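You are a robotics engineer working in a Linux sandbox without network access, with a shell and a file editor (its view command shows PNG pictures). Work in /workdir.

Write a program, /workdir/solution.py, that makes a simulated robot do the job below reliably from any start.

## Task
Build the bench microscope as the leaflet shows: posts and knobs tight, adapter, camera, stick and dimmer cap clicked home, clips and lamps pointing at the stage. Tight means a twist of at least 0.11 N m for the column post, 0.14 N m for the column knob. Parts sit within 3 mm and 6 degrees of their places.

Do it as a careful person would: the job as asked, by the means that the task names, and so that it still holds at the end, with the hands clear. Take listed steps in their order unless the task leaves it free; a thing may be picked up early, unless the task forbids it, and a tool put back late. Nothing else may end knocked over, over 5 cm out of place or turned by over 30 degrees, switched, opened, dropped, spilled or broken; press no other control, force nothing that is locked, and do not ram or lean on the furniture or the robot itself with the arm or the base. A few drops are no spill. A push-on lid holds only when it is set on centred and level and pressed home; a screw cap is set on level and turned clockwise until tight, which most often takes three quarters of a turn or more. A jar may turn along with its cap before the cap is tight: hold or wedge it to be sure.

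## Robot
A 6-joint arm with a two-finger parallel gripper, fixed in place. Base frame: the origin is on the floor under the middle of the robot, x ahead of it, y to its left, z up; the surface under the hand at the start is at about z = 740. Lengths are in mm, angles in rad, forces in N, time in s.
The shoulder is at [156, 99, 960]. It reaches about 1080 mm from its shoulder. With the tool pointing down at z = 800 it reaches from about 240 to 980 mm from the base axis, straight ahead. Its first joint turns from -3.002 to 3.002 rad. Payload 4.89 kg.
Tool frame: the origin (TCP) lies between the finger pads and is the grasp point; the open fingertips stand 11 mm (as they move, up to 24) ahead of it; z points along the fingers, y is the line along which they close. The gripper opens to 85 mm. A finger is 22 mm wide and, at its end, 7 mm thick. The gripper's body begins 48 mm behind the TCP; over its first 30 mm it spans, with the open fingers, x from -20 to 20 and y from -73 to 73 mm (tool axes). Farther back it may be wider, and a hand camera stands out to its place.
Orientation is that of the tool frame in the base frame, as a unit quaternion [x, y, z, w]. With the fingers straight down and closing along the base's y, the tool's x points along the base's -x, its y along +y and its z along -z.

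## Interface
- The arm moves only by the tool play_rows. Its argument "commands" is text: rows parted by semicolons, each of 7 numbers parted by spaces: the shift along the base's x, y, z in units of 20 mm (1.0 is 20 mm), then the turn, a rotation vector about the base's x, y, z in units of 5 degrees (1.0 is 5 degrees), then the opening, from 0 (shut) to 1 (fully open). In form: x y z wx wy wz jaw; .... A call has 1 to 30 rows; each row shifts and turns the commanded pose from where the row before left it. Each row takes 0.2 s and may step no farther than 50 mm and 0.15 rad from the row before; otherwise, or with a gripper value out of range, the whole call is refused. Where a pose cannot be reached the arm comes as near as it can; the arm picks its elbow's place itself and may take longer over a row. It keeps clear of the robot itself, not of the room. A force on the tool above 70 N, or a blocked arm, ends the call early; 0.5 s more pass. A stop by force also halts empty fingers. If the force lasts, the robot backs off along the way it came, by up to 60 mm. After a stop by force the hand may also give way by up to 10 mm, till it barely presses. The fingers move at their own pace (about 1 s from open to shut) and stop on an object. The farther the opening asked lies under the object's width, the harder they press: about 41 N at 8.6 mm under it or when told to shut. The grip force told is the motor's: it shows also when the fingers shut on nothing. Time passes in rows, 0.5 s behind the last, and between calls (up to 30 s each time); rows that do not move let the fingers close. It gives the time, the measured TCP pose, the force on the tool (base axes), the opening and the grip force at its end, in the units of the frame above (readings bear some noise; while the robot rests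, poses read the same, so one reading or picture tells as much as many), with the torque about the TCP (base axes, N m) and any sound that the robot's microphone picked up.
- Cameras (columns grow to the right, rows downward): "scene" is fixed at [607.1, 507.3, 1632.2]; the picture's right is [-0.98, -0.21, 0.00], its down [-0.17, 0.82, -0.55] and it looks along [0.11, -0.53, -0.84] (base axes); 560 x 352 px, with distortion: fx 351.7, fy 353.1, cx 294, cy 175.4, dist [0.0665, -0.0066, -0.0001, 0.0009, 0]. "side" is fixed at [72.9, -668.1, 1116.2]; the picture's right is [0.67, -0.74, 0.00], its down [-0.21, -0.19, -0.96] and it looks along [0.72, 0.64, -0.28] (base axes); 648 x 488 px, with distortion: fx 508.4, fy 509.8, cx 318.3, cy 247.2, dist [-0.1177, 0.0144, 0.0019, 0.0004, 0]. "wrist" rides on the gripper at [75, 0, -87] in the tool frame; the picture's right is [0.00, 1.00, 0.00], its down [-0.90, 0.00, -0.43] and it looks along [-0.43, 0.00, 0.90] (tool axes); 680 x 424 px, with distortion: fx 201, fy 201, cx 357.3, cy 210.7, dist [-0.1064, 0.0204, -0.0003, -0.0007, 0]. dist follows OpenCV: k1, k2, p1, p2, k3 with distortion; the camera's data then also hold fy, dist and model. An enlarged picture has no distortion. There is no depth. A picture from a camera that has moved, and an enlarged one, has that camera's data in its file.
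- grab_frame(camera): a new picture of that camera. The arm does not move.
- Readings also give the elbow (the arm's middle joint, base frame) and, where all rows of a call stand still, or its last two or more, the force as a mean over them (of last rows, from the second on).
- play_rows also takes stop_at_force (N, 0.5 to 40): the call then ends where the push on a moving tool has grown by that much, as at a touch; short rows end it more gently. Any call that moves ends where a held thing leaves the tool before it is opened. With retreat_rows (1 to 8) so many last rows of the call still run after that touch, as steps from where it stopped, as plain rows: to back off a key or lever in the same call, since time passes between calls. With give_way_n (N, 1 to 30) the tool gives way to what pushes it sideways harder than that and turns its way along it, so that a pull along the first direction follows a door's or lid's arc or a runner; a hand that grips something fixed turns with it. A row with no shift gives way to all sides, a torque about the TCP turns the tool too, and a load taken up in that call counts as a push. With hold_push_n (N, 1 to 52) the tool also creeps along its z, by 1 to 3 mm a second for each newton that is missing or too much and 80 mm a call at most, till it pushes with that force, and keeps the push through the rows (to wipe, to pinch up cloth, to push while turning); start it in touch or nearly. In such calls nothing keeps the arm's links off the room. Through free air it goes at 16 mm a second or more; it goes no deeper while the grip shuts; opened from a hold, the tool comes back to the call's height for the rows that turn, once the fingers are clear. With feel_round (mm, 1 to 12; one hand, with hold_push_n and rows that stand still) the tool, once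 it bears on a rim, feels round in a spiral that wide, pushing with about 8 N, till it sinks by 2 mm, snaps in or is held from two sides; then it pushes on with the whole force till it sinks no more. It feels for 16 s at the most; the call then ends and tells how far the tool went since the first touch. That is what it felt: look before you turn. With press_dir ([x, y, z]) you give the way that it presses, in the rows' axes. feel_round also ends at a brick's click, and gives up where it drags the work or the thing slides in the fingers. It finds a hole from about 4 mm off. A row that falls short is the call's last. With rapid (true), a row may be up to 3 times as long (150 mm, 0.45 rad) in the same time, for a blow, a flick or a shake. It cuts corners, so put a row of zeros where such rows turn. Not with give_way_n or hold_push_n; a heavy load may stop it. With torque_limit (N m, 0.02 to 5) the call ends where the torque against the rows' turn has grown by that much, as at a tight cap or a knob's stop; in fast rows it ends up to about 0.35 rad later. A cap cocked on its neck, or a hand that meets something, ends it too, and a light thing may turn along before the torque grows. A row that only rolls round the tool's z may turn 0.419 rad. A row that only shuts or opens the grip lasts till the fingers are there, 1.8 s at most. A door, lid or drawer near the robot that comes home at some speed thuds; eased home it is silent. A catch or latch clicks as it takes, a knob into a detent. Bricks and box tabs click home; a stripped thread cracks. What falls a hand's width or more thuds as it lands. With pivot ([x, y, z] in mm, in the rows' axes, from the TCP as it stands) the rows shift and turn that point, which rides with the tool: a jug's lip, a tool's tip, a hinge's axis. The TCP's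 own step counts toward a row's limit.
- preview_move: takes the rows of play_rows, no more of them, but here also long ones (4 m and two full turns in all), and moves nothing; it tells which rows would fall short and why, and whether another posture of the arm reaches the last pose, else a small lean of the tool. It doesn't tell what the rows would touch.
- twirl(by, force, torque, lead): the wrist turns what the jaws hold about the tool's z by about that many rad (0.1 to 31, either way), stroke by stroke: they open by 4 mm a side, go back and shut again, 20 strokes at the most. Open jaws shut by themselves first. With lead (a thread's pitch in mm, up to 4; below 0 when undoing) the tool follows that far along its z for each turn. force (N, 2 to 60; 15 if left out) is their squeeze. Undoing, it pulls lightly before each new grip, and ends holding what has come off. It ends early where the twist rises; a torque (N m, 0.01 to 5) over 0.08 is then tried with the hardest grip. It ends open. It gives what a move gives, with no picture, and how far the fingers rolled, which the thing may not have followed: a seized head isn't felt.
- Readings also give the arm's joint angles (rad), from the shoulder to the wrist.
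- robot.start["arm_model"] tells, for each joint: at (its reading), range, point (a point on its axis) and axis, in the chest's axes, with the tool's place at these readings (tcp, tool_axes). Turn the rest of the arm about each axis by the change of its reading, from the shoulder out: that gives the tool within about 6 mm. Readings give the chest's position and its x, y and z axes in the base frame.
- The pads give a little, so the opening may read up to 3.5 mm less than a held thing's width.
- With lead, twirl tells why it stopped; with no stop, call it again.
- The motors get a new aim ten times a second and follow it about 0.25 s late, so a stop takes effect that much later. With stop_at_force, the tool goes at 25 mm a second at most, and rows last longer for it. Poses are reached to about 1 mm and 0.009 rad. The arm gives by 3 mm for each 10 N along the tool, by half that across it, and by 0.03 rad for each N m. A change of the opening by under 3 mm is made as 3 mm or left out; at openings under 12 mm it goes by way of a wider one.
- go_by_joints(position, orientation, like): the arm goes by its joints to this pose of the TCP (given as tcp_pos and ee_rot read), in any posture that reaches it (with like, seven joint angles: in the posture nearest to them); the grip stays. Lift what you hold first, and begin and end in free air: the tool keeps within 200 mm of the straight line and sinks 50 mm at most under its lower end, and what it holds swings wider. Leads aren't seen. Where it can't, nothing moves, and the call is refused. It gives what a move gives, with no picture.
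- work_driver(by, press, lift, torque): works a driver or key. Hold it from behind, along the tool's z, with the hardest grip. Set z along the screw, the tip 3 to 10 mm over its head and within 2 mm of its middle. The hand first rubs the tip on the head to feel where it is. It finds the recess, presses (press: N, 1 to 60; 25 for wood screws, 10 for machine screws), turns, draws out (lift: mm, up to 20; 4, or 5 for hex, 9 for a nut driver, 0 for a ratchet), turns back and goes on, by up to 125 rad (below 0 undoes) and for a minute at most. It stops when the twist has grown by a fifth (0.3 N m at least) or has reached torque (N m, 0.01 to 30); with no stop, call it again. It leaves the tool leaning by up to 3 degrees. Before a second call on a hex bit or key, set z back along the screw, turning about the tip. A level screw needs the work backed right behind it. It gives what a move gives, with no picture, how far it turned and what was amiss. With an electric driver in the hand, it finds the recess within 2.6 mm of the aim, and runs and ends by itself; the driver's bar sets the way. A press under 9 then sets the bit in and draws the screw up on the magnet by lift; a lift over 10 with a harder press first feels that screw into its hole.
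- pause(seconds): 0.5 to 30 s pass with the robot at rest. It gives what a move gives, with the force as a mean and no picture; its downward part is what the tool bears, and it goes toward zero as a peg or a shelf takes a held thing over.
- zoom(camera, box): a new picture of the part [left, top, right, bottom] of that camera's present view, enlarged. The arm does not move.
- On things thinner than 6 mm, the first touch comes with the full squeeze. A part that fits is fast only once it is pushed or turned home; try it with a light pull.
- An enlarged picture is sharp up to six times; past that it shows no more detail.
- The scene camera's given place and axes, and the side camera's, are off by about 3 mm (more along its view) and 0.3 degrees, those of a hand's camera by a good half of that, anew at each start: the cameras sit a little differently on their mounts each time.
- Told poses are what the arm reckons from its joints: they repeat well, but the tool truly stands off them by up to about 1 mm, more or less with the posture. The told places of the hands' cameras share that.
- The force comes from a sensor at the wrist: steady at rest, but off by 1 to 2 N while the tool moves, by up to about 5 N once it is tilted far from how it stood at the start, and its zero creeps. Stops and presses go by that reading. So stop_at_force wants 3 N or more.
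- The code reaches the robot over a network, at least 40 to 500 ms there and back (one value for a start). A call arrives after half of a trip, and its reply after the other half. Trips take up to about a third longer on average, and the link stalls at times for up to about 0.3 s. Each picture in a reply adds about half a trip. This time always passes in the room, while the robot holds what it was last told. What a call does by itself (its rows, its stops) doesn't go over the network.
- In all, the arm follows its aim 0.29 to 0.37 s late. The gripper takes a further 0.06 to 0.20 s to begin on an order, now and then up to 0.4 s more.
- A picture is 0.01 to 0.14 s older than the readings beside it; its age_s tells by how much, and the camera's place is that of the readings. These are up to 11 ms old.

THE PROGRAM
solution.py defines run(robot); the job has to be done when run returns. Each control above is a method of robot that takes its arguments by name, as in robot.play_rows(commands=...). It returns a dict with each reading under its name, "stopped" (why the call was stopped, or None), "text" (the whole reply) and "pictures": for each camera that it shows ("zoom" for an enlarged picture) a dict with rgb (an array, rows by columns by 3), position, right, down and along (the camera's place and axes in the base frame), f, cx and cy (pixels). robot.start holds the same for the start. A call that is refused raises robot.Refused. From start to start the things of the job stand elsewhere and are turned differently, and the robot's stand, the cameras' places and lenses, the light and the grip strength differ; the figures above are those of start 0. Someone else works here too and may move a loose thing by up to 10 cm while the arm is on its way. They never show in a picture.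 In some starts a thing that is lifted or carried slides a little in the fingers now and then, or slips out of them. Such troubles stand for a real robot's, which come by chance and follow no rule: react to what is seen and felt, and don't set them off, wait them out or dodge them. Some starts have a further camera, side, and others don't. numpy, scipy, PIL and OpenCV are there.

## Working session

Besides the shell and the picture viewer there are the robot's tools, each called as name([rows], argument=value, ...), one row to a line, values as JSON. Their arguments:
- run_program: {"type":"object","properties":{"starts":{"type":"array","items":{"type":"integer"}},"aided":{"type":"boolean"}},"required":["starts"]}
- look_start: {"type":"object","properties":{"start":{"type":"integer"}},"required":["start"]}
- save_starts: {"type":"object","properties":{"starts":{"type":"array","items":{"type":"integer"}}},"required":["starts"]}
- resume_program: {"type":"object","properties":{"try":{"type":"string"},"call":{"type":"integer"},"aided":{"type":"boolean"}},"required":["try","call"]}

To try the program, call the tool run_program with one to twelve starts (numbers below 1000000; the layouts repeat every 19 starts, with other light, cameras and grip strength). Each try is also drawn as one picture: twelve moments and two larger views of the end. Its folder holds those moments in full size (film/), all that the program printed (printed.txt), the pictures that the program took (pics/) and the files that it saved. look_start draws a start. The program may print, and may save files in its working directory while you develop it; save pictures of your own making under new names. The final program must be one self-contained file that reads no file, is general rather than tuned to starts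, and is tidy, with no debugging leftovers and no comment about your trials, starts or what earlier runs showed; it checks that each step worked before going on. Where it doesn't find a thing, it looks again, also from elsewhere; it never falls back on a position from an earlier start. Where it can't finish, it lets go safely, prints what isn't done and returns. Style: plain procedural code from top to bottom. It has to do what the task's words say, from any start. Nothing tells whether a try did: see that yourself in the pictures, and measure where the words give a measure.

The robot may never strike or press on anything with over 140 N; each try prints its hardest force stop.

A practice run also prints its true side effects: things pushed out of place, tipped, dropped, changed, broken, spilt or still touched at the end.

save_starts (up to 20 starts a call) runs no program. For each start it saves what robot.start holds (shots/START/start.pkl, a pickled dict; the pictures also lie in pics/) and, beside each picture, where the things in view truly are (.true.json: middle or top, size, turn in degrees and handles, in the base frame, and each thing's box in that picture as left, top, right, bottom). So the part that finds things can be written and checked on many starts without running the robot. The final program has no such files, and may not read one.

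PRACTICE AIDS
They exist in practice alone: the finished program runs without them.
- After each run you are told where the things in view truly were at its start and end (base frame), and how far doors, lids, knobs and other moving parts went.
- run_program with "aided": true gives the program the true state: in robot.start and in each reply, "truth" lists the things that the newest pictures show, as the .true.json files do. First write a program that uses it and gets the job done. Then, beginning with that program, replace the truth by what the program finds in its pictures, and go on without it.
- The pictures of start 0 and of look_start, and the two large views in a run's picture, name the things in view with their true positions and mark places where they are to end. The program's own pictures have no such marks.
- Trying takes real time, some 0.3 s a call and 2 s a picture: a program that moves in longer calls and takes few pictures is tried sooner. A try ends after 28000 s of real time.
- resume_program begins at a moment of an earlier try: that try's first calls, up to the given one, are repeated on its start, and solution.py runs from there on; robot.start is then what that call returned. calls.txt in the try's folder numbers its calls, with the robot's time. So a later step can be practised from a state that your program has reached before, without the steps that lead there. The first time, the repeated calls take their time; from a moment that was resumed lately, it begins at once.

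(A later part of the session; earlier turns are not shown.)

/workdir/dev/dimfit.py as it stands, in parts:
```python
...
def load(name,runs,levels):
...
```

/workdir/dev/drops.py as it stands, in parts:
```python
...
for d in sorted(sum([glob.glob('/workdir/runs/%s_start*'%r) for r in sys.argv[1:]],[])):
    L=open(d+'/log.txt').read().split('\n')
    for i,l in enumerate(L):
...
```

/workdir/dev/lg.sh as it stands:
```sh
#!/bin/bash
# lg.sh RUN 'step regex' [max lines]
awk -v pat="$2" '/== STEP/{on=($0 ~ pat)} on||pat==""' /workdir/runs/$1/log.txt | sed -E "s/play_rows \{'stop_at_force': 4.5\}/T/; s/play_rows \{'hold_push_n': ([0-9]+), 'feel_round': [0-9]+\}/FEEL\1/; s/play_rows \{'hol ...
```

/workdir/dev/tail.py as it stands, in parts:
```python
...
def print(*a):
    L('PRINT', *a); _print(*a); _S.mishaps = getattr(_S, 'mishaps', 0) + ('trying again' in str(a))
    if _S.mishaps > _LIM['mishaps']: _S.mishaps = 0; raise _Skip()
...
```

resume_program(try="023_start80", call=469)

```text
start 80: the program ran to its end; ended at 953 s after 5 calls; force stops 0; side effects: none; picture: runs/027_start80/film.png
truly, at the start (base frame, mm): stage plate middle [550.0, 143.0, 760.0], turned -88.0 degrees; stage clip middle [562.0, 310.0, 753.0], turned 127.0 degrees; spacer tube middle [667.0, 341.0, 777.0], turned -89.0 degrees; stage clip middle [483.0, 273.0, 754.0], turned 71.0 degrees; spacer tube middle [489.0, 67.0, 785.0], turned 129.0 degrees; lens arm middle [708.0, 158.0, 765.0], turned -90.0 degrees; ring light middle [786.0, -45.0, 764.0], turned 91.0 degrees; zoom lens middle [639.0, -196.0, 790.0], turned 129.0 degrees; small monitor middle [747.0, -182.0, 787.0], turned -90.0 degrees; side lamp middle [802.0, -206.0, 776.0], turned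 -68.0 degrees; side lamp middle [785.0, -349.0, 784.0], turned -47.0 degrees; column post middle [755.0, 300.0, 800.0], turned 180.0 degrees; column post middle [755.0, 256.0, 800.0], turned 180.0 degrees; column knob middle [620.0, 296.0, 760.0], turned 180.0 degrees; column knob middle [704.0, 267.0, 760.0], turned -75.0 degrees; mount adapter middle [646.0, -311.0, 759.0], turned -34.0 degrees
truly, at the end (base frame, mm): stage plate middle [602.0, -21.0, 770.0], turned -90.0 degrees; stage clip middle [602.0, 16.0, 771.0], turned -90.0 degrees; spacer tube middle [689.0, 9.0, 803.0], turned -149.0 degrees; stage clip middle [603.0, -59.0, 771.0], turned 88.0 degrees; spacer tube middle [688.0, -52.0, 803.0], turned 144.0 degrees; lens arm middle [708.0, 158.0, 765.0], turned -90.0 degrees; ring light middle [786.0, -45.0, 764.0], turned 92.0 degrees; zoom lens middle [639.0, -196.0, 790.0], turned 129.0 degrees; small monitor middle [747.0, -182.0, 787.0], turned -90.0 degrees; side lamp middle [649.0, -94.0, 790.0], turned 123.0 degrees; side lamp middle [673.0, 84.0, 771.0], turned 3.0 degrees; column post middle [688.0, -52.0, 819.0], turned 111.0 degrees; column post middle [688.0, 8.0, 819.0], turned 156.0 degrees; column knob middle [620.0, 296.0, 760.0], turned -180.0 degrees; column knob middle [704.0, 267.0, 760.0], turned -75.0 degrees; mount adapter middle [646.0, -311.0, 759.0], turned -34.0 degrees
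21.5 [652.3, 57.3, 794.3] [-0.1, 0.5, 0.6] [0.02, -0.01, 0.01] 21.2 0.0 None
37 [652.3, 57.3, 794.3] [-0.2, 0.4, 0.4] [0.01, -0.02, 0.02] 37.3 0.0 None
None
```

```bash
cd /workdir/runs; ls 027_start80/pics 024_start80/pics | head -30; python - <<'E'
from PIL import Image
import glob
a=sorted(glob.glob('027_start80/pics/*zoom*.png'))[-2:]; b=sorted(glob.glob('024_start80/pics/*zoom*.png'))
print(a,b[-7:])
fs=a+[b[-6] if len(b)>=6 else b[0],b[-1]]
ims=[Image.open(f).convert('RGB').resize((680,424)) for f in fs]
W=Image.new('RGB',(1360,848))
for i,m in enumerate(ims): W.paste(m,((i%2)*680,(i//2)*424))
W.save('/tmp/a.png')
E
```

```text
024_start80/pics:
518_zoom.json
518_zoom.png
520_zoom.json
520_zoom.png
522_zoom.json
522_zoom.png
524_zoom.json
524_zoom.png
526_zoom.json
526_zoom.png
528_zoom.json
528_zoom.png
530_zoom.json
530_zoom.png

027_start80/pics:
519_zoom.json
519_zoom.png
521_zoom.json
521_zoom.png
['027_start80/pics/519_zoom.png', '027_start80/pics/521_zoom.png'] ['024_start80/pics/518_zoom.png', '024_start80/pics/520_zoom.png', '024_start80/pics/522_zoom.png', '024_start80/pics/524_zoom.png', '024_start80/pics/526_zoom.png', '024_start80/pics/528_zoom.png', '024_start80/pics/530_zoom.png']
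```

View /tmp/a.png

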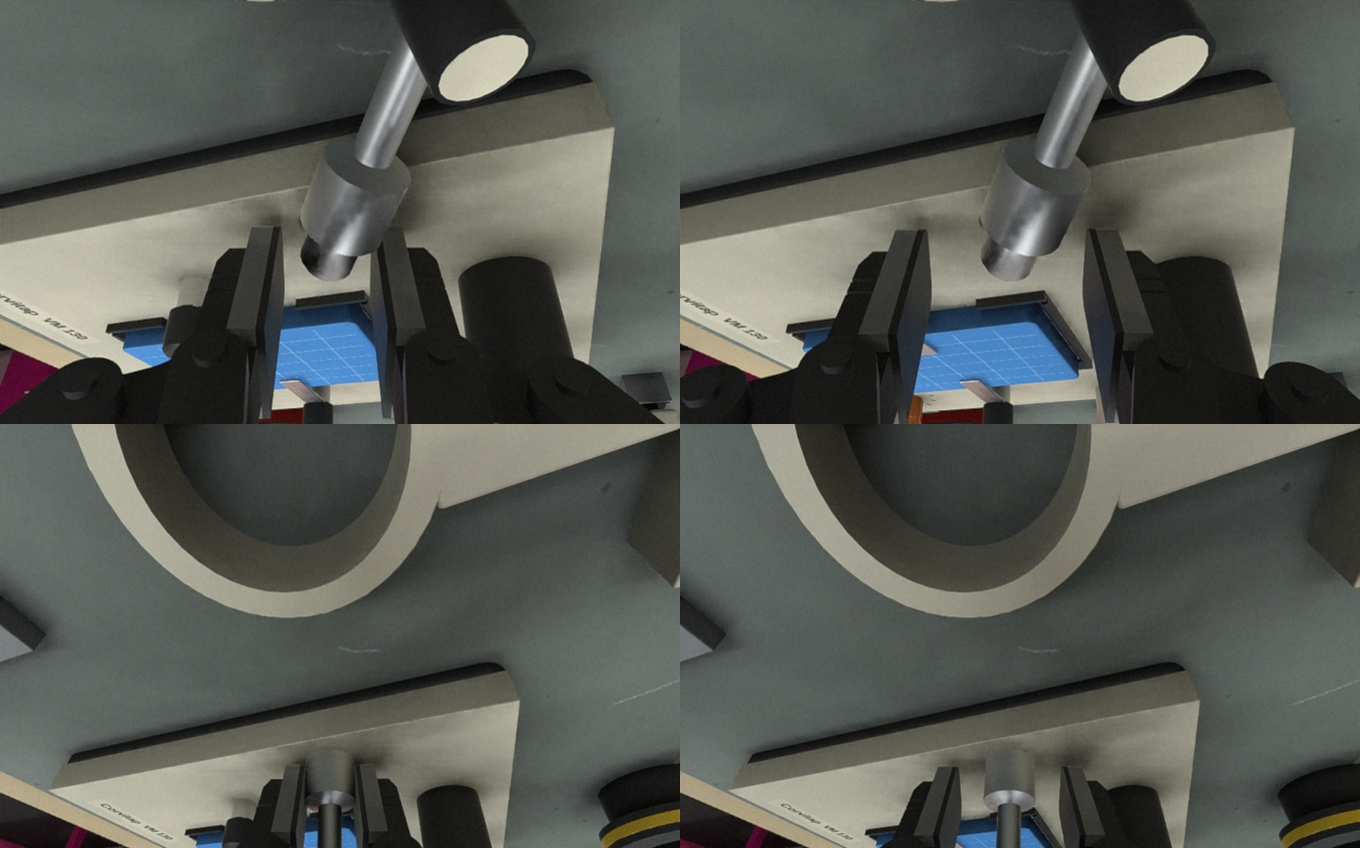

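```bash
cd /workdir; cat > solution.py <<'E'
def run(robot):
    for w in (16, 37):
        r = robot.play_rows(commands='0 0 0 0 0 0 %.4f' % (w / 85))
        print(w, r['tcp_pos'], r['ft_force'], r['wrist_torque'], r['gripper_width'], r['gripper_force'], r.get('heard'))
    r = robot.pause(seconds=1); print(r.get('heard'))
E
cd runs; grep -H "grip SLIP" 02[0-3]_start*/log.txt | sed 's/_start/ /; s/\/log.txt//' | cut -c1-150 | head -70
```

```text
020 48: 427 c216 p69 grip SLIP w 12.9 0.29 0.53 0.69 0.48 0.60 [-0.8 -0.3 -1.8] [-4.  -0.1 -3.6]
020 48: 432 c219 p70 grip SLIP w 12.9 0.73 0.58 0.49 0.73 0.65 [-0.   0.2  0. ] [-0.1 -0.2  0.3]
020 49: 438 c239 p74 grip SLIP w 12.8 0.52 0.68 0.53 0.42 0.63 [-0.5 -0.1  1.6] [ 0.   0.6 -4.2]
020 51:1610 c704 p190 grip SLIP w 34.0 0.58 0.71 0.53 0.43 0.65 [ 0.2 -0.1  0.8] [0.1 0.4 0. ]
020 52: 352 c180 p60 grip SLIP w 13.3 0.45 0.73 0.40 0.45 0.41 [-1.4  1.1  0.1] [-2.9 -1.1 -0.4]
020 52: 356 c183 p61 grip SLIP w 13.3 0.78 0.75 0.76 0.63 0.69 [-0.   0.  -0.1] [0.2 0.1 0.2]
020 53:1054 c551 p150 grip SLIP w 27.2 0.20 0.77 0.60 0.57 0.69 [ 0.1 -0.1  3.8] [-0.  0. -0.]
020 53:1057 c554 p151 grip SLIP w 27.2 0.73 0.58 0.61 0.74 0.57 [ 0.  -0.   0.1] [-0.  -0.1 -0. ]
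020 53:1403 c678 p183 grip SLIP w 31.2 0.64 0.77 0.76 0.82 0.89 [-0.1 -0.2  1.7] [-0.   3.3 -0. ]
020 53:1673 c862 p222 grip SLIP w 12.0 0.41 0.79 0.84 0.73 0.74 [-0.1 -0.3 14.9] [-0.  -0.6 -0.2]
020 54: 857 c392 p114 grip SLIP w 25.2 0.47 0.62 0.59 0.59 0.53 [-4.4 -0.1  3.9] [ 0.2  5.1 -0.1]
020 54: 861 c395 p115 grip SLIP w 25.2 0.63 0.65 0.62 0.65 0.58 [0.1 0.  0. ] [ 0.1  0.1 -0.1]
020 54: 886 c417 p119 grip SLIP w 25.2 0.63 0.66 0.63 0.64 0.79 [ 2.2 -0.2 -3.2] [-0.3 -5.7  0.2]
020 54: 890 c420 p120 grip SLIP w 25.2 0.79 0.63 0.69 0.58 0.59 [ 0.  -0.  -0.1] [-0.1 -0.   0. ]
020 55:1483 c697 p187 grip SLIP w 33.7 0.66 0.80 0.34 0.62 0.35 [ 0.1 -0.1 -0.3] [0.  0.4 0. ]
020 56: 997 c464 p128 grip SLIP w 17.7 0.66 0.52 0.82 0.51 0.45 [-1.6 -0.2  2.3] [-0.1  0.   0.5]
021 58: 886 c418 p130 grip SLIP w 25.1 0.47 0.91 0.90 0.87 0.86 [-0.1 -0.2 21. ] [ 0.5 -0.2  0. ]
021 58:1022 c495 p149 grip SLIP w 16.1 0.40 0.81 0.85 0.69 0.82 [-0.3  2.   1. ] [-3.6 -1.3  4. ]
021 58:1026 c498 p150 grip SLIP w 16.1 0.78 0.80 0.79 0.76 0.46 [-0.   0.  -0.1] [-0.  -0.1 -0. ]
021 59: 780 c369 p108 grip SLIP w 15.6 0.26 0.72 0.73 0.68 0.74 [-2.1 -3.6  0.2] [ 5.1 -1.7 -3.9]
021 59: 784 c372 p109 grip SLIP w 15.6 0.76 0.79 0.78 0.78 0.54 [ 0.  0. -0.] [-0.2  0.9  0.2]
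021 60:1690 c748 p201 grip SLIP w 12.1 0.34 0.57 0.63 0.74 0.76 [ 1.2 -0.2 15.7] [-0.4  1.5  0. ]
021 61:1786 c793 p215 grip SLIP w 16.6 0.40 0.41 0.50 0.29 0.40 [-1.   0.2  1.6] [-0.1 -1.5  0. ]
021 62: 316 c188 p74 grip SLIP w 60.0 0.45 0.80 0.80 0.80 0.81 [-0.9  0.2  4.5] [ 0.  -2.3 -0.1]
021 62: 319 c191 p75 grip SLIP w 60.0 0.80 0.80 0.80 0.80 0.80 [0.  0.1 0.1] [-0.   0.1  0. ]
021 62: 438 c264 p94 grip SLIP w 12.8 0.49 0.40 0.27 0.65 0.70 [-1.6 -0.6  0. ] [-1.8 -1.6 -2.2]
021 62: 442 c267 p95 grip SLIP w 12.8 0.73 0.73 0.74 0.47 0.52 [-0.1 -0.2 -0.1] [-0.1  0.2 -0. ]
021 62:1538 c745 p226 grip SLIP w 44.0 0.24 0.41 0.40 0.36 0.43 [1.2 0.1 0.8] [-0.1  0.4  0.1]
021 62:1542 c748 p227 grip SLIP w 44.0 0.49 0.44 0.50 0.37 0.47 [ 0.   0.1 -0.1] [-0.  -0.4  0. ]
021 62:1877 c974 p282 grip SLIP w 16.8 0.37 0.35 0.48 0.36 0.24 [-0.9  0.2  0.3] [-0.  -2.2 -0. ]
021 63:1060 c517 p155 grip SLIP w 17.6 0.31 0.52 0.62 0.62 0.54 [ 0.6 -0.3  3. ] [4.8 2.9 7.3]
021 63:1154 c576 p168 grip SLIP w 15.6 0.42 0.68 0.70 0.70 0.51 [-0.2 -2.   0.1] [ 5.  -0.1  1.6]
021 63:1159 c579 p169 grip SLIP w 15.6 0.72 0.51 0.71 0.72 0.68 [-0.  -0.2 -0.1] [0.1 0.3 0.6]
021 63:1433 c704 p199 grip SLIP w 27.5 0.51 0.52 0.62 0.61 0.56 [-1.9  0.2  1. ] [ 0.  -2.1  0. ]
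021 64:1062 c463 p128 grip SLIP w 18.0 0.53 0.78 0.58 0.67 0.52 [-1.4  0.8  1.5] [ 1.   0.6 -0.1]
021 66: 156 c81 p36 grip SLIP w 21.4 0.57 0.78 0.75 0.69 0.73 [-2.8 -0.1  1.9] [ -0.  -10.5  -0. ]
021 66: 160 c84 p37 grip SLIP w 21.4 0.75 0.61 0.71 0.74 0.70 [ 0.  -0.1  0. ] [-0.  0. -0.]
021 66: 850 c416 p118 grip SLIP w 17.5 0.64 0.80 0.70 0.57 0.51 [-1.2 -0.6  2.3] [ 0.3  0.5 -1.1]
021 66: 863 c421 p119 grip SLIP w 17.5 0.38 0.80 0.60 0.58 0.65 [0.5 0.2 1.9] [ 0.6 -2.4 -1.1]
021 66: 867 c424 p120 grip SLIP w 17.5 0.84 0.46 0.53 0.69 0.45 [ 0.1 -0.1 -0. ] [-0.   0.1 -0.4]
021 66:1030 c533 p160 grip SLIP w 32.0 0.42 0.69 0.33 0.31 0.68 [-0.8 -0.3 -1.4] [ 0.  -0.6 -0.3]
021 66:1228 c604 p178 grip SLIP w 27.7 0.44 0.36 0.55 0.30 0.37 [-0.1 -0.1 -0.4] [ 0.   0.5 -0. ]
021 67: 446 c252 p92 grip SLIP w 0.7 0.85 0.00 0.00 0.00 0.54 [ -1.5  -0.9 -12.2] [ -0.5 -17.5   1.4]
021 67: 450 c255 p93 grip SLIP w 0.7 0.00 0.00 0.54 0.00 0.00 [0. 0. 0.] [-0.  0.  0.]
022 68: 363 c177 p60 grip SLIP w 13.2 0.26 0.62 0.56 0.37 0.48 [-0.5 -0.6 -2.4] [2.5 0.5 1.7]
022 68: 367 c180 p61 grip SLIP w 13.2 0.84 0.77 0.87 0.68 0.67 [ 0.1 -0.2  0.1] [-0.2 -0.1 -0.1]
022 69: 430 c201 p65 grip SLIP w 30.7 0.75 0.71 0.47 0.68 0.68 [-2.1 -0.4  3.9] [-0.3 -7.6 -0. ]
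022 69: 435 c204 p66 grip SLIP w 30.7 0.68 0.68 0.72 0.72 0.56 [0.1 0.1 0. ] [-0.1  0.  -0. ]
022 69: 508 c236 p73 grip SLIP w 12.9 0.44 0.77 0.54 0.68 0.56 [-0.4 -0.  -1.8] [-1.2  0.9 -2.8]
022 69: 514 c239 p74 grip SLIP w 12.9 0.79 0.73 0.82 0.58 0.68 [ 0.2 -0.   0.1] [ 0.2 -0.1  0.3]
022 69:1128 c465 p144 grip SLIP w 17.8 0.52 0.71 0.76 0.66 0.70 [-1.3  0.8  2.4] [-2.5  1.6 10.5]
022 69:2217 c934 p267 grip SLIP w 11.8 0.58 0.70 0.68 0.65 0.61 [ 0.1 -0.1  3.2] [ 0.  -0.5 -0.1]
022 69:2222 c937 p268 grip SLIP w 11.8 0.69 0.67 0.69 0.70 0.61 [-0.1 -0.  -0. ] [ 0.   0.1 -0. ]
022 70:1521 c706 p211 grip SLIP w 18.4 0.46 0.29 0.58 0.54 0.59 [-1.3  0.2 -0.7] [0.  0.9 0. ]
022 70:1526 c709 p212 grip SLIP w 18.4 0.61 0.52 0.32 0.42 0.59 [0.1 0.  0.3] [ 0.  -0.1  0. ]
022 72:1916 c873 p254 grip SLIP w 50.0 0.39 0.78 0.60 0.60 0.47 [ 0.2 -0.1  6.6] [-0.  -0.6  0.1]
022 72:1920 c876 p255 grip SLIP w 50.0 0.78 0.66 0.54 0.73 0.60 [ 0.   0.1 -0.2] [ 0.  -0.2  0. ]
022 72:1989 c922 p266 grip SLIP w 12.0 0.62 0.69 0.80 0.77 0.54 [-0.1  0.1  5. ] [ 0.1 -0.7  0.1]
022 73:1116 c493 p146 grip SLIP w 25.2 0.55 0.66 0.53 0.74 0.66 [-3.4  0.1  2.5] [-0.1  3.7  0.1]
022 73:1120 c496 p147 grip SLIP w 25.2 0.79 0.75 0.43 0.78 0.79 [0.1 0.  0. ] [-0.1  0.1  0.1]
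022 74:1387 c654 p172 grip SLIP w 56.4 0.24 0.65 0.37 0.40 0.26 [ 3.1 -0.1 -1.2] [-0.4 14.6  0. ]
022 74:1390 c657 p173 grip SLIP w 56.4 0.66 0.67 0.67 0.37 0.27 [ 0.1 -0.1  0.1] [-0.3 -0.1  0.1]
022 75:1400 c678 p185 grip SLIP w 33.5 0.30 0.57 0.41 0.75 0.37 [-2.  -0.1  0.2] [-0.1  3.   0. ]
022 75:1403 c681 p186 grip SLIP w 33.5 0.75 0.67 0.44 0.77 0.72 [-0.2 -0.   0.2] [-0.   0.2  0. ]
022 76: 280 c150 p53 grip SLIP w 12.8 0.51 0.68 0.65 0.70 0.61 [ 2.  -0.5 -1.2] [-3.2  1.3 -4.4]
022 77: 398 c213 p69 grip SLIP w 30.8 0.65 0.71 0.09 0.17 0.19 [ 0.2 -0.4 -4.7] [ 0.4 10.4  0.1]
022 77: 403 c216 p70 grip SLIP w 30.8 0.68 0.75 0.73 0.73 0.73 [-0.  -0.1 -0. ] [ 0.4  0.2 -0.4]
022 77: 407 c219 p71 grip SLIP w 30.8 0.73 0.73 0.58 0.72 0.74 [ 1.3 -0.2  6.9] [-0.3  4.6  0.4]
022 77:1104 c519 p156 grip SLIP w 17.9 0.58 0.50 0.50 0.72 0.42 [-1.4 -0.2  2.1] [-0.9  2.1 -1.4]
023 78: 944 c458 p144 grip SLIP w 18.0 0.51 0.39 0.63 0.52 0.34 [-0.6 -0.8  1.4] [-0.8  0.6 -2.7]
```

resume_program(try="023_start80", call=469)

```text
start 80: the program ran to its end; ended at 953 s after 3 calls; force stops 0; side effects: none; picture: runs/028_start80/film.png
truly, at the start (base frame, mm): stage plate middle [550.0, 143.0, 760.0], turned -88.0 degrees; stage clip middle [562.0, 310.0, 753.0], turned 127.0 degrees; spacer tube middle [667.0, 341.0, 777.0], turned -89.0 degrees; stage clip middle [483.0, 273.0, 754.0], turned 71.0 degrees; spacer tube middle [489.0, 67.0, 785.0], turned 129.0 degrees; lens arm middle [708.0, 158.0, 765.0], turned -90.0 degrees; ring light middle [786.0, -45.0, 764.0], turned 91.0 degrees; zoom lens middle [639.0, -196.0, 790.0], turned 129.0 degrees; small monitor middle [747.0, -182.0, 787.0], turned -90.0 degrees; side lamp middle [802.0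, -206.0, 776.0], turned -68.0 degrees; side lamp middle [785.0, -349.0, 784.0], turned -47.0 degrees; column post middle [755.0, 300.0, 800.0], turned 180.0 degrees; column post middle [755.0, 256.0, 800.0], turned 180.0 degrees; column knob middle [620.0, 296.0, 760.0], turned 180.0 degrees; column knob middle [704.0, 267.0, 760.0], turned -75.0 degrees; mount adapter middle [646.0, -311.0, 759.0], turned -34.0 degrees
truly, at the end (base frame, mm): stage plate middle [602.0, -21.0, 770.0], turned -90.0 degrees; stage clip middle [602.0, 16.0, 771.0], turned -91.0 degrees; spacer tube middle [688.0, 9.0, 803.0], turned -148.0 degrees; stage clip middle [603.0, -58.0, 771.0], turned 89.0 degrees; spacer tube middle [688.0, -51.0, 803.0], turned 144.0 degrees; lens arm middle [708.0, 158.0, 765.0], turned -90.0 degrees; ring light middle [786.0, -45.0, 764.0], turned 92.0 degrees; zoom lens middle [639.0, -196.0, 790.0], turned 129.0 degrees; small monitor middle [747.0, -182.0, 787.0], turned -90.0 degrees; side lamp middle [635.0, -62.0, 778.0], turned -144.0 degrees; side lamp middle [649.0, 51.0, 790.0], turned -122.0 degrees; column post middle [688.0, -51.0, 819.0], turned 111.0 degrees; column post middle [688.0, 9.0, 819.0], turned 156.0 degrees; column knob middle [620.0, 296.0, 760.0], turned -180.0 degrees; column knob middle [704.0, 267.0, 760.0], turned -75.0 degrees; mount adapter middle [646.0, -311.0, 759.0], turned -34.0 degrees
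16 [652.1, 57.3, 794.0] [-0.1, 0.0, -0.1] [0.0, -0.07, 0.0] 17.6 17.6 None
37 [652.1, 57.4, 794.0] [-0.2, 0.3, -0.1] [-0.03, -0.02, 0.0] 36.7 0.2 None
None
```

```bash
cd /workdir/runs; ls 028_start80 028_start80/film; cat 028_start80/calls.txt | tail -8 | cut -c1-200; cd ../dev; ./lg.sh 023_start80 'STEP 9 ' 30 170; python - <<'E'
import pickle
f=open('/workdir/runs/023_start80/replies.pkl','rb'); R=[]
try:
    while True: R.append(pickle.load(f))
except EOFError: pass
for i in range(459,472):
    n,kw,r=R[i]
    print(i, r.get('tcp_pos'), r.get('ft_force'), r.get('wrist_torque'), r.get('ee_rot'), r.get('heard'))
E
```

```text
028_start80:
calls.txt
film
film.png
printed.txt
solution.py

028_start80/film:
00_947s.png
01_947s.png
02_947s.png
03_947s.png
04_947s.png
05_947s.png
06_953s.png
07_953s.png
08_953s.png
09_953s.png
10_953s.png
11_953s.png
465 940.4 s play_rows
466 943.1 s play_rows
467 946.0 s play_rows
468 947.1 s play_rows
469 948.8 s play_rows
470 950.3 s play_rows
471 951.6 s play_rows
472 953.2 s pause
c428 p123 == STEP 9 side lamp cpu 78 real 1199 mem 302
c434 p126 inspect True 0.65 (163.2 -324.8 -17.5 t0 y-48) moved 0.3 
c434 p126 plan 1.0s cost 5.5 w18 lean 330 open 28/28 tilt 30/30 at [-7.1 0. 39.9] to (30.0 74.0 -11.0 t0 y-123)
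c442 p127 picked w 18.0 last look q0.66 s1.00 [-0. -0. -0.] err [-0.4 0. -0.1]
c445 p128 grip ok w 18.0 0.35 0.37 0.24 0.36 0.44 [-0.1 -0.2 -0.2] [-0.6 0.4 -0.1]
c450 p129 grip SLIP w 18.0 0.36 0.40 0.35 0.46 0.33 [ 0.8 -1.2 -0.7] [ 7. -3.8 13.3]
c453 p130 grip SLIP w 18.0 0.39 0.46 0.41 0.42 0.41 [ 0.1 -0. 0.1] [-0.5 0.1 -0.1]
c457 p131 grip ok w 18.0 0.37 0.40 0.32 0.34 0.39 [ 0.1 0.1 -0. ] [-0. 0.6 -0.1]
c458 p132 sighted e0.84 s0.46 [-0.1 0.2 0. ]
c461 p132 T [32.1 80.3 39.3] F [-0.4, -0.2, 0.1] w 18.0
c462 p132 PUSH9 [32.3 80.4 39.2] F [-2.5, -0.7, 7.4] w 18.0
c464 p132 play_rows {'stop_at_force': 7} [33.5 79.5 39.3] F [-0.7, 0.3, -0.5] w 18.0
c465 p132 play_rows {'stop_at_force': 7} [31.7 80.4 39.5] F [-0.4, -0.2, 0.4] w 18.0
c466 p132 play_rows {'stop_at_force': 7} [33.3 80.7 39.6] F [0.0, 0.2, 0.3] w 18.0
c469 p132 sink True off [-0.7 -1.1 0. ] F [-0.9 0. 2.8]
c470 p132 play_rows {} [32. 78.8 27.6] F [-0.3, 0.8, 0.6] w 37.3 ['thud, thud, thud']
c476 p134 inspect False 0.65 (30.0 74.0 -11.0 t0 y-123) moved 0.0 misfit 0.0 0.0 0.1 0.1
c526 p159 STOCK cpu 15 cap:0.78 plate:0.89 clip:0.76 clip:0.76 post:0.71 post:0.65 tube:0.87 tube:0.87 lamp:0.70 arm:0.70 camera:0.53 monitor:0.62 light:0.70 lens:0.72 ad
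c538 p165 inspect False 0.25 (279.6 147.0 -9.5 t98 y5) moved 2.0 
c588 p190 STOCK cpu 15 cap:0.78 plate:0.89 clip:0.76 clip:0.76 post:0.71 post:0.65 tube:0.87 tube:0.87 lamp:0.70 arm:0.70 camera:0.52 monitor:0.64 light:0.66 lens:0.71 ad
c594 p193 inspect False 0.26 (269.9 165.2 -15.0 t90 y172) moved 0.0 
c644 p218 STOCK cpu 15 cap:0.78 plate:0.89 clip:0.76 clip:0.76 post:0.71 post:0.65 tube:0.87 tube:0.87 lamp:0.70 arm:0.70 camera:0.57 monitor:0.65 light:0.64 lens:0.69 ad
c659 p224 inspect False 0.23 (279.4 176.4 -8.8 t96 y-178) moved 23.6 
c1132 p356 == STEP 9 side lamp cpu 180 real 2502 mem 306
c1146 p362 inspect False 0.24 (263.2 264.9 -18.1 t84 y8) moved 1.1 
c1198 p387 STOCK cpu 12 cap:0.78 plate:0.89 clip:0.75 clip:0.78 post:0.71 post:0.65 tube:0.87 tube:0.87 lamp:0.66 arm:0.59 knob:0.74 knob:0.76 light:0.85 lens:0.74 adapte
c1210 p393 inspect False 0.24 (266.2 218.2 43.8 t172 y-72) moved 8.1 
c1260 p418 STOCK cpu 11 cap:0.78 plate:0.89 clip:0.75 clip:0.78 post:0.71 post:0.65 tube:0.87 tube:0.87 lamp:0.66 arm:0.59 knob:0.74 knob:0.76 light:0.85 lens:0.74 adapte
c1267 p421 inspect False 0.23 (-194.6 -458.3 -28.4 t4 y-90) moved 0.0 
c1317 p446 STOCK cpu 11 cap:0.78 plate:0.89 clip:0.75 clip:0.78 post:0.71 post:0.65 tube:0.87 tube:0.87 lamp:0.66 arm:0.59 knob:0.74 knob:0.76 light:0.85 lens:0.74 adapte
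459 [653.3, 58.0, 816.5] [-0.5, 0.1, -0.7] [-0.02, -0.04, 0.03] [0.79, 0.568, -0.193, 0.128] None
460 [652.4, 58.8, 808.7] [-0.8, 0.5, -0.5] [-0.07, -0.08, 0.07] [0.789, 0.568, -0.197, 0.129] None
461 [652.5, 58.7, 805.8] [-0.4, -0.2, 0.1] [0.0, -0.05, 0.01] [0.789, 0.568, -0.196, 0.13] None
462 [652.7, 58.8, 805.7] [-2.5, -0.7, 7.4] [-0.02, 0.05, 0.01] [0.789, 0.568, -0.198, 0.13] None
463 [652.7, 58.7, 805.7] [-0.4, -0.2, -0.2] [-0.01, -0.03, 0.0] [0.789, 0.568, -0.197, 0.13] None
464 [653.9, 57.9, 805.8] [-0.7, 0.3, -0.5] [-0.01, -0.05, 0.01] [0.789, 0.568, -0.197, 0.129] None
465 [652.1, 58.8, 806.0] [-0.4, -0.2, 0.4] [0.06, -0.07, 0.01] [0.788, 0.567, -0.198, 0.133] None
466 [653.7, 59.1, 806.1] [0.0, 0.2, 0.3] [-0.03, -0.01, 0.0] [0.789, 0.568, -0.196, 0.13] None
467 [652.3, 57.1, 802.5] [1.1, -0.8, 0.3] [-0.05, 0.01, -0.02] [0.789, 0.568, -0.196, 0.13] None
468 [652.4, 57.2, 799.2] [0.0, 0.3, -0.2] [-0.05, -0.01, 0.02] [0.789, 0.568, -0.196, 0.13] None
469 [652.2, 57.2, 795.3] [-0.9, 0.0, 2.8] [-0.04, -0.04, 0.01] [0.789, 0.568, -0.196, 0.13] None
470 [652.4, 57.2, 794.1] [-0.3, 0.8, 0.6] [-0.05, -0.04, 0.03] [0.789, 0.568, -0.196, 0.13] thud, thud, thud
471 [651.5, 57.8, 806.1] [-0.4, 0.4, -0.9] [-0.08, 0.0, 0.02] [0.789, 0.568, -0.196, 0.13] None
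```

```bash
cd /workdir/runs; python - <<'E'
from PIL import Image
a=Image.open('028_start80/film/05_947s.png'); b=Image.open('028_start80/film/11_953s.png'); print(a.size)
W=Image.new('RGB',(a.width*2,a.height)); W.paste(a,(0,0)); W.paste(b,(a.width,0)); W=W.resize((1400,int(1400*W.height/W.width))); W.save('/tmp/a.png')
E
```

```text
(640, 400)
```

View /tmp/a.png

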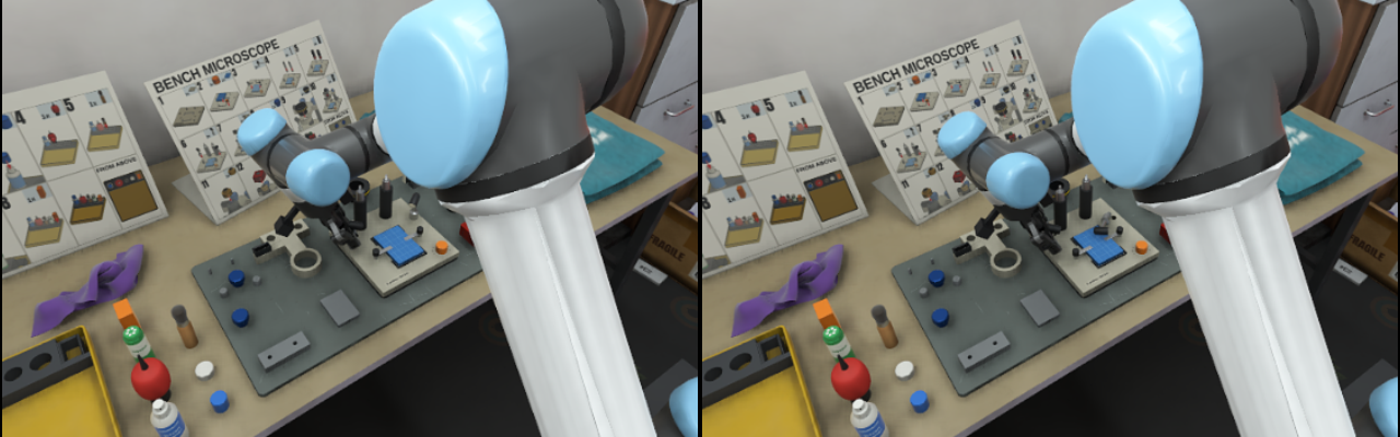

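```bash
cd /workdir; cat > solution.py <<'E'
def run(robot):
    def do(tag, rows):
        r = robot.play_rows(commands=rows)
        print(tag, r['tcp_pos'], r['ft_force'], r['wrist_torque'], r['gripper_width'], r['gripper_force'], r.get('heard'))
    do('lift', '0 0 0.1 0 0 0 0; 0 0 0 0 0 0 0; 0 0 0 0 0 0 0')
    robot.zoom(camera='wrist', box=[290, 220, 430, 320])
    do('open', '0 0 0 0 0 0 %.4f' % (37 / 85))
    robot.zoom(camera='wrist', box=[290, 220, 430, 320])
    r = robot.pause(seconds=1); print(r.get('heard'))
E
```

```text
(no output)
```

resume_program(try="023_start80", call=469)

```text
start 80: the program ran to its end; ended at 953 s after 5 calls; force stops 0; side effects: none; picture: runs/029_start80/film.png
truly, at the start (base frame, mm): stage plate middle [550.0, 143.0, 760.0], turned -88.0 degrees; stage clip middle [562.0, 310.0, 753.0], turned 127.0 degrees; spacer tube middle [667.0, 341.0, 777.0], turned -89.0 degrees; stage clip middle [483.0, 273.0, 754.0], turned 71.0 degrees; spacer tube middle [489.0, 67.0, 785.0], turned 129.0 degrees; lens arm middle [708.0, 158.0, 765.0], turned -90.0 degrees; ring light middle [786.0, -45.0, 764.0], turned 91.0 degrees; zoom lens middle [639.0, -196.0, 790.0], turned 129.0 degrees; small monitor middle [747.0, -182.0, 787.0], turned -90.0 degrees; side lamp middle [802.0, -206.0, 776.0], turned -68.0 degrees; side lamp middle [785.0, -349.0, 784.0], turned -47.0 degrees; column post middle [755.0, 300.0, 800.0], turned 180.0 degrees; column post middle [755.0, 256.0, 800.0], turned 180.0 degrees; column knob middle [620.0, 296.0, 760.0], turned 180.0 degrees; column knob middle [704.0, 267.0, 760.0], turned -75.0 degrees; mount adapter middle [646.0, -311.0, 759.0], turned -34.0 degrees
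truly, at the end (base frame, mm): stage plate middle [602.0, -21.0, 770.0], turned -90.0 degrees; stage clip middle [602.0, 16.0, 771.0], turned -90.0 degrees; spacer tube middle [688.0, 9.0, 803.0], turned -149.0 degrees; stage clip middle [603.0, -59.0, 771.0], turned 88.0 degrees; spacer tube middle [688.0, -52.0, 803.0], turned 144.0 degrees; lens arm middle [708.0, 158.0, 765.0], turned -90.0 degrees; ring light middle [786.0, -45.0, 764.0], turned 92.0 degrees; zoom lens middle [639.0, -196.0, 790.0], turned 129.0 degrees; small monitor middle [747.0, -182.0, 787.0], turned -90.0 degrees; side lamp middle [649.0, -94.0, 790.0], turned 123.0 degrees; side lamp middle [513.0, 3.0, 767.0], turned 103.0 degrees; column post middle [688.0, -52.0, 819.0], turned 111.0 degrees; column post middle [688.0, 8.0, 819.0], turned 156.0 degrees; column knob middle [620.0, 296.0, 760.0], turned -180.0 degrees; column knob middle [704.0, 267.0, 760.0], turned -75.0 degrees; mount adapter middle [646.0, -311.0, 759.0], turned -34.0 degrees
lift [652.3, 57.3, 796.1] [-0.2, 0.6, -0.1] [-0.07, 0.0, 0.02] 18.0 50.9 None
open [652.2, 57.3, 796.2] [0.0, 0.6, 0.1] [-0.05, 0.02, 0.0] 37.3 0.0 None
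None
```

```bash
cd /workdir/runs; python - <<'E'
from PIL import Image
import glob
fs=sorted(glob.glob('029_start80/pics/*zoom*.png'))+[sorted(glob.glob('024_start80/film/*.png'))[-1], sorted(glob.glob('029_start80/film/*.png'))[-1]]
ims=[Image.open(f).convert('RGB') for f in fs]
ims[2]=ims[2].crop((150,120,470,320)); ims[3]=ims[3].crop((150,120,470,320))
W=Image.new('RGB',(1360,848))
for i,m in enumerate(ims): W.paste(m.resize((680,424)),((i%2)*680,(i//2)*424))
W.save('/tmp/a.png')
E
cd ../dev; ./lg.sh 021_start67 'STEP [89] ' 44 150 | head -50
```

```text
c563 p179 == STEP 8 side lamp cpu 125 real 1788 mem 306
c569 p182 inspect True 0.64 (201.3 -184.2 -25.8 t0 y82) moved 0.5 
c569 p182 plan 0.9s cost 5.4 w18 lean 15 open 28/28 tilt 15/15 at [-5.6 1.5 40.6] to (30.0 -74.0 -11.0 t0 y123)
c577 p183 picked w 17.7 last look q0.74 s1.00 [-0.1 -0.5 -0.1] err [-0.1 0. -0.3]
c580 p184 grip ok w 17.7 0.77 0.64 0.43 0.79 0.39 [-0.2 0.3 0.1] [ 0.3 1.4 -0.4]
c584 p185 grip ok w 17.7 0.75 0.53 0.49 0.47 0.38 [-0.2 0.3 0.1] [-0.1 0.5 -0.1]
c585 p186 sighted e0.86 s0.38 [0.2 0.3 0. ]
c590 p186 sink True off [-0. -0.1 -0.3] F [-0.2 0.9 -0.8]
c604 p191 inspect True 0.38 (48.6 -1.9 8.8 t87 y148) moved 43.2 
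c604 p191 plan 0.1s cost 19.1 w8 lean 60 open 18/44 tilt 38/60 at [-11.4 -19.7 50.1] to (30.0 -74.0 -11.0 t0 y-57)
c604 p191 plan 1.6s cost 13.9 w18 lean 330 open 28/54 tilt 60/30 at [ 0. 14.5 38.5] to (30.0 -74.0 -11.0 t0 y123)
c604 p191 plan 0.0s None
c604 p191 plan 1.5s cost 13.9 w18 lean 330 open 28/54 tilt 60/30 at [ 0. 14.5 38.5] to (30.0 -74.0 -11.0 t0 y123)
c604 p191 plan 0.0s None
c604 p191 plan 1.5s cost 14.7 w8 lean 330 open 18/44 tilt 61/30 at [-4.7 17.6 51.3] to (30.0 -74.0 -11.0 t0 y123)
c604 p191 plan 0.0s None
c604 p191 plan 1.4s cost 15.3 w18 lean 330 open 28/54 tilt 60/30 at [ -0. -14.5 38.5] to (30.0 -74.0 -11.0 t0 y-117)
c604 p191 plan 0.2s cost 13.2 w8 lean 315 open 18/18 tilt 44/47 at [ -5.4 -20.1 52.2] to (-31.5 208.4 -9.0 t90 y-40)
c612 p192 T [ 26.1 -47.8 35.3] F [0.2, 1.2, -0.7] w 18.9
c612 p192 PRINT side lamp: something is in the way of the fingers at the side lamp; trying again
c663 p217 STOCK cpu 20 cap:0.78 plate:0.90 clip:0.74 clip:0.75 post:0.60 post:0.62 tube:0.87 tube:0.87 lamp:0.51 arm:0.69 camera:0.54 monitor:0.63 lig
c669 p220 inspect True 0.42 (48.5 -1.8 9.2 t88 y149) moved 0.5 
c669 p220 plan 0.1s None
c669 p220 plan 1.5s cost 13.9 w18 lean 330 open 28/54 tilt 60/30 at [ 0. 14.5 38.5] to (30.0 -74.0 -11.0 t0 y123)
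c669 p220 plan 0.0s None
c669 p220 plan 1.5s cost 13.9 w18 lean 330 open 28/54 tilt 60/30 at [ 0. 14.5 38.5] to (30.0 -74.0 -11.0 t0 y123)
c669 p220 plan 0.0s None
c669 p220 plan 1.5s cost 14.7 w8 lean 330 open 18/44 tilt 61/30 at [-4.7 17.6 51.3] to (30.0 -74.0 -11.0 t0 y123)
c669 p220 plan 0.0s None
c669 p220 plan 1.4s cost 15.3 w18 lean 330 open 28/54 tilt 60/30 at [ -0. -14.5 38.5] to (30.0 -74.0 -11.0 t0 y-117)
c669 p220 plan 0.1s cost 18.8 w8 lean 315 open 18/18 tilt 45/47 at [ -5.4 -20.1 52.2] to (-31.5 208.4 -9.0 t90 y-40)
c669 p220 plan 1.4s cost 14.7 w18 lean 330 open 28/54 tilt 60/30 at [ -0. -14.5 38.5] to (30.0 -74.0 -11.0 t0 y-117)
c669 p220 plan 0.1s cost 17.4 w8 lean 315 open 18/18 tilt 45/47 at [ -5.2 -19.3 51.3] to (19.5 259.6 -9.0 t90 y140)
c669 p220 plan 1.3s cost 14.9 w18 lean 330 open 28/54 tilt 60/30 at [ -0. -14.5 38.5] to (30.0 -74.0 -11.0 t0 y-117)
c669 p220 plan 0.1s cost 17.7 w8 lean 315 open 18/18 tilt 45/47 at [ -5.2 -19.3 51.3] to (-31.0 -251.3 -9.0 t90 y80)
c669 p220 plan 1.2s cost 17.3 w8 lean 330 open 18/44 tilt 61/30 at [-4.7 17.6 51.3] to (30.0 -74.0 -11.0 t0 y123)
c669 p220 plan 0.0s None
c669 p220 plan 1.1s cost 17.4 w8 lean 330 open 18/44 tilt 61/30 at [ -4.7 -17.6 51.3] to (30.0 -74.0 -11.0 t0 y-102)
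c669 p220 plan 0.1s cost 17.4 w8 lean 315 open 18/18 tilt 45/47 at [ -5.2 -19.3 51.3] to (-45.2 -271.6 -9.0 t90 y40)
c676 p221 T [ 27.7 -48.2 34.2] F [0.0, 1.9, -0.7] w 17.9
c676 p221 PRINT side lamp: something is in the way of the fingers at the side lamp; trying again
c727 p246 STOCK cpu 25 cap:0.78 plate:0.90 clip:0.74 clip:0.75 post:0.60 post:0.62 tube:0.87 tube:0.87 arm:0.70 camera:0.55 monitor:0.62 light:0.57 le
c734 p249 inspect True 0.53 (48.5 -2.2 8.8 t88 y149) moved 1.1 
c734 p249 plan 0.1s None
```

View /tmp/a.png

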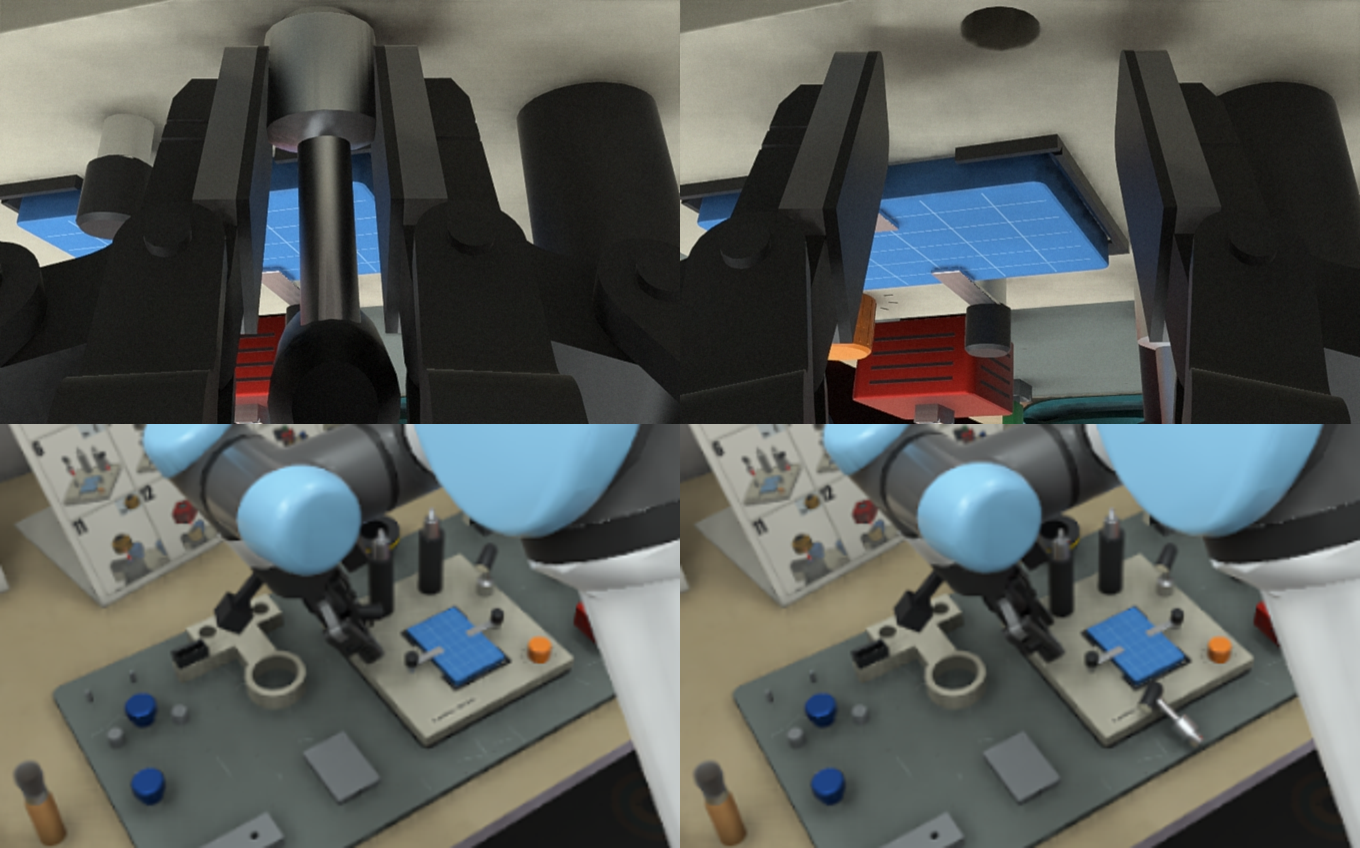

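```bash
cd /workdir; cat > solution.py <<'E'
def run(robot):
    def jaw(w):
        return robot.play_rows(commands='0 0 0 0 0 0 %.4f' % (w / 85))
    for w in (17, 21, 28): jaw(w)
    for mode, seq in (('eased', (17, 21, 28)), ('direct', (28,))):
        for k in range(40):
            r = jaw(0)
            if r['gripper_width'] < 16:
                print('gone', mode, k, r['gripper_width']); return
            robot.play_rows(commands='0 0 0.1 0 0 0 0; 0 0 -0.1 0 0 0 0')
            for w in seq:
                r = jaw(w)
                if r.get('heard'): print(mode, k, w, r['heard'])
        print(mode, 'all fine')
E
```

```text
(no output)
```

resume_program(try="023_start80", call=469)

```text
start 80: the program ran to its end; ended at 1373 s after 323 calls; force stops 0; side effects: none; picture: runs/030_start80/film.png
truly, at the start (base frame, mm): stage plate middle [550.0, 143.0, 760.0], turned -88.0 degrees; stage clip middle [562.0, 310.0, 753.0], turned 127.0 degrees; spacer tube middle [667.0, 341.0, 777.0], turned -89.0 degrees; stage clip middle [483.0, 273.0, 754.0], turned 71.0 degrees; spacer tube middle [489.0, 67.0, 785.0], turned 129.0 degrees; lens arm middle [708.0, 158.0, 765.0], turned -90.0 degrees; ring light middle [786.0, -45.0, 764.0], turned 91.0 degrees; zoom lens middle [639.0, -196.0, 790.0], turned 129.0 degrees; small monitor middle [747.0, -182.0, 787.0], turned -90.0 degrees; side lamp middle [802.0, -206.0, 776.0], turned -68.0 degrees; side lamp middle [785.0, -349.0, 784.0], turned -47.0 degrees; column post middle [755.0, 300.0, 800.0], turned 180.0 degrees; column post middle [755.0, 256.0, 800.0], turned 180.0 degrees; column knob middle [620.0, 296.0, 760.0], turned 180.0 degrees; column knob middle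 [704.0, 267.0, 760.0], turned -75.0 degrees; mount adapter middle [646.0, -311.0, 759.0], turned -34.0 degrees
truly, at the end (base frame, mm): stage plate middle [602.0, -21.0, 770.0], turned -90.0 degrees; stage clip middle [602.0, 16.0, 771.0], turned -91.0 degrees; spacer tube middle [688.0, 9.0, 803.0], turned -148.0 degrees; stage clip middle [603.0, -58.0, 771.0], turned 89.0 degrees; spacer tube middle [688.0, -51.0, 803.0], turned 144.0 degrees; lens arm middle [708.0, 158.0, 765.0], turned -90.0 degrees; ring light middle [786.0, -45.0, 764.0], turned 91.0 degrees; zoom lens middle [639.0, -196.0, 790.0], turned 129.0 degrees; small monitor middle [747.0, -182.0, 787.0], turned -90.0 degrees; side lamp middle [635.0, -62.0, 778.0], turned -144.0 degrees; side lamp middle [649.0, 51.0, 790.0], turned -120.0 degrees; column post middle [688.0, -51.0, 819.0], turned 111.0 degrees; column post middle [688.0, 9.0, 819.0], turned 156.0 degrees; column knob middle [620.0, 296.0, 760.0], turned 180.0 degrees; column knob middle [704.0, 267.0, 760.0], turned -75.0 degrees; mount adapter middle [646.0, -311.0, 759.0], turned -34.0 degrees
eased all fine
direct all fine
```

```bash
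cd /workdir; cat > solution.py <<'E'
import numpy as np
from scipy.spatial.transform import Rotation
def run(robot):
    def jaw(w):
        return robot.play_rows(commands='0 0 0 0 0 0 %.4f' % (w / 85))
    def row(d, w, j): return '%.4f %.4f %.4f %.4f %.4f %.4f %.4f' % (*np.array(d) / 20, *np.array(w) / 5, j / 85)
    for w in (17, 21, 28): r = jaw(w)
    y = Rotation.from_quat(r['ee_rot']).as_matrix()[:, 1]; rng = np.random.default_rng(0); piv = [-2.8, -5.8, -33]; z3 = np.zeros(3)
    for th in (1, 2, 3, 4, 5, 6):
        out = []
        for k in range(12):
            r = jaw(0)
            if r['gripper_width'] < 16:
                print('gone before', th, k, r['gripper_width'], out); return
            a = y * th * (-1) ** k; d = np.r_[rng.normal(0, 0.15, 2), 0]
            r = robot.play_rows(commands='; '.join([row((0, 0, 2), z3, 0), row(d, a / 2, 0), row(z3, a / 2, 0), row((0, 0, -2), z3, 0), row(z3, z3, 0)]), pivot=piv)
            out.append(round(float(np.dot(r['wrist_torque'], y)), 2))
            r = jaw(28)
            if r.get('heard'): print(th, k, r['heard'])
            robot.play_rows(commands='; '.join([row(-d, -a / 2, 28), row(z3, -a / 2, 28)]), pivot=piv)
        print(th, 'fine', out, r['tcp_pos'])
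E
```

```text
(no output)
```

resume_program(try="023_start80", call=469)

```text
start 80: the program ran to its end; ended at 1135 s after 136 calls; force stops 0; side effects: none; picture: runs/031_start80/film.png
truly, at the start (base frame, mm): stage plate middle [550.0, 143.0, 760.0], turned -88.0 degrees; stage clip middle [562.0, 310.0, 753.0], turned 127.0 degrees; spacer tube middle [667.0, 341.0, 777.0], turned -89.0 degrees; stage clip middle [483.0, 273.0, 754.0], turned 71.0 degrees; spacer tube middle [489.0, 67.0, 785.0], turned 129.0 degrees; lens arm middle [708.0, 158.0, 765.0], turned -90.0 degrees; ring light middle [786.0, -45.0, 764.0], turned 91.0 degrees; zoom lens middle [639.0, -196.0, 790.0], turned 129.0 degrees; small monitor middle [747.0, -182.0, 787.0], turned -90.0 degrees; side lamp middle [802.0, -206.0, 776.0], turned -68.0 degrees; side lamp middle [785.0, -349.0, 784.0], turned -47.0 degrees; column post middle [755.0, 300.0, 800.0], turned 180.0 degrees; column post middle [755.0, 256.0, 800.0], turned 180.0 degrees; column knob middle [620.0, 296.0, 760.0], turned 180.0 degrees; column knob middle [704.0, 267.0, 760.0], turned -75.0 degrees; mount adapter middle [646.0, -311.0, 759.0], turned -34.0 degrees
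truly, at the end (base frame, mm): stage plate middle [603.0, -21.0, 770.0], turned -90.0 degrees; stage clip middle [602.0, 16.0, 771.0], turned -90.0 degrees; spacer tube middle [689.0, 9.0, 803.0], turned -149.0 degrees; stage clip middle [603.0, -58.0, 771.0], turned 89.0 degrees; spacer tube middle [688.0, -51.0, 803.0], turned 144.0 degrees; lens arm middle [708.0, 158.0, 765.0], turned -90.0 degrees; ring light middle [786.0, -45.0, 764.0], turned 91.0 degrees; zoom lens middle [639.0, -196.0, 790.0], turned 129.0 degrees; small monitor middle [747.0, -182.0, 787.0], turned -90.0 degrees; side lamp middle [635.0, -62.0, 778.0], turned -144.0 degrees; side lamp middle [659.0, 2.0, 775.0], turned -151.0 degrees; column post middle [688.0, -51.0, 819.0], turned 111.0 degrees; column post middle [688.0, 9.0, 819.0], turned 156.0 degrees; column knob middle [620.0, 296.0, 760.0], turned 180.0 degrees; column knob middle [704.0, 267.0, 760.0], turned -75.0 degrees; mount adapter middle [646.0, -311.0, 759.0], turned -34.0 degrees
1 fine [-0.07, -0.02, -0.06, -0.03, -0.07, 0.01, -0.1, 0.06, -0.09, -0.04, -0.03, 0.04] [651.8, 57.7, 794.5]
2 fine [0.02, -0.05, 0.03, 0.04, -0.11, -0.02, 0.01, 0.03, -0.08, -0.0, -0.02, -0.0] [652.0, 58.8, 793.7]
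gone before 3 9 0.0 [-0.03, 0.01, -0.0, -0.07, -0.05, 0.08, 0.0, 0.03, -0.07]
```

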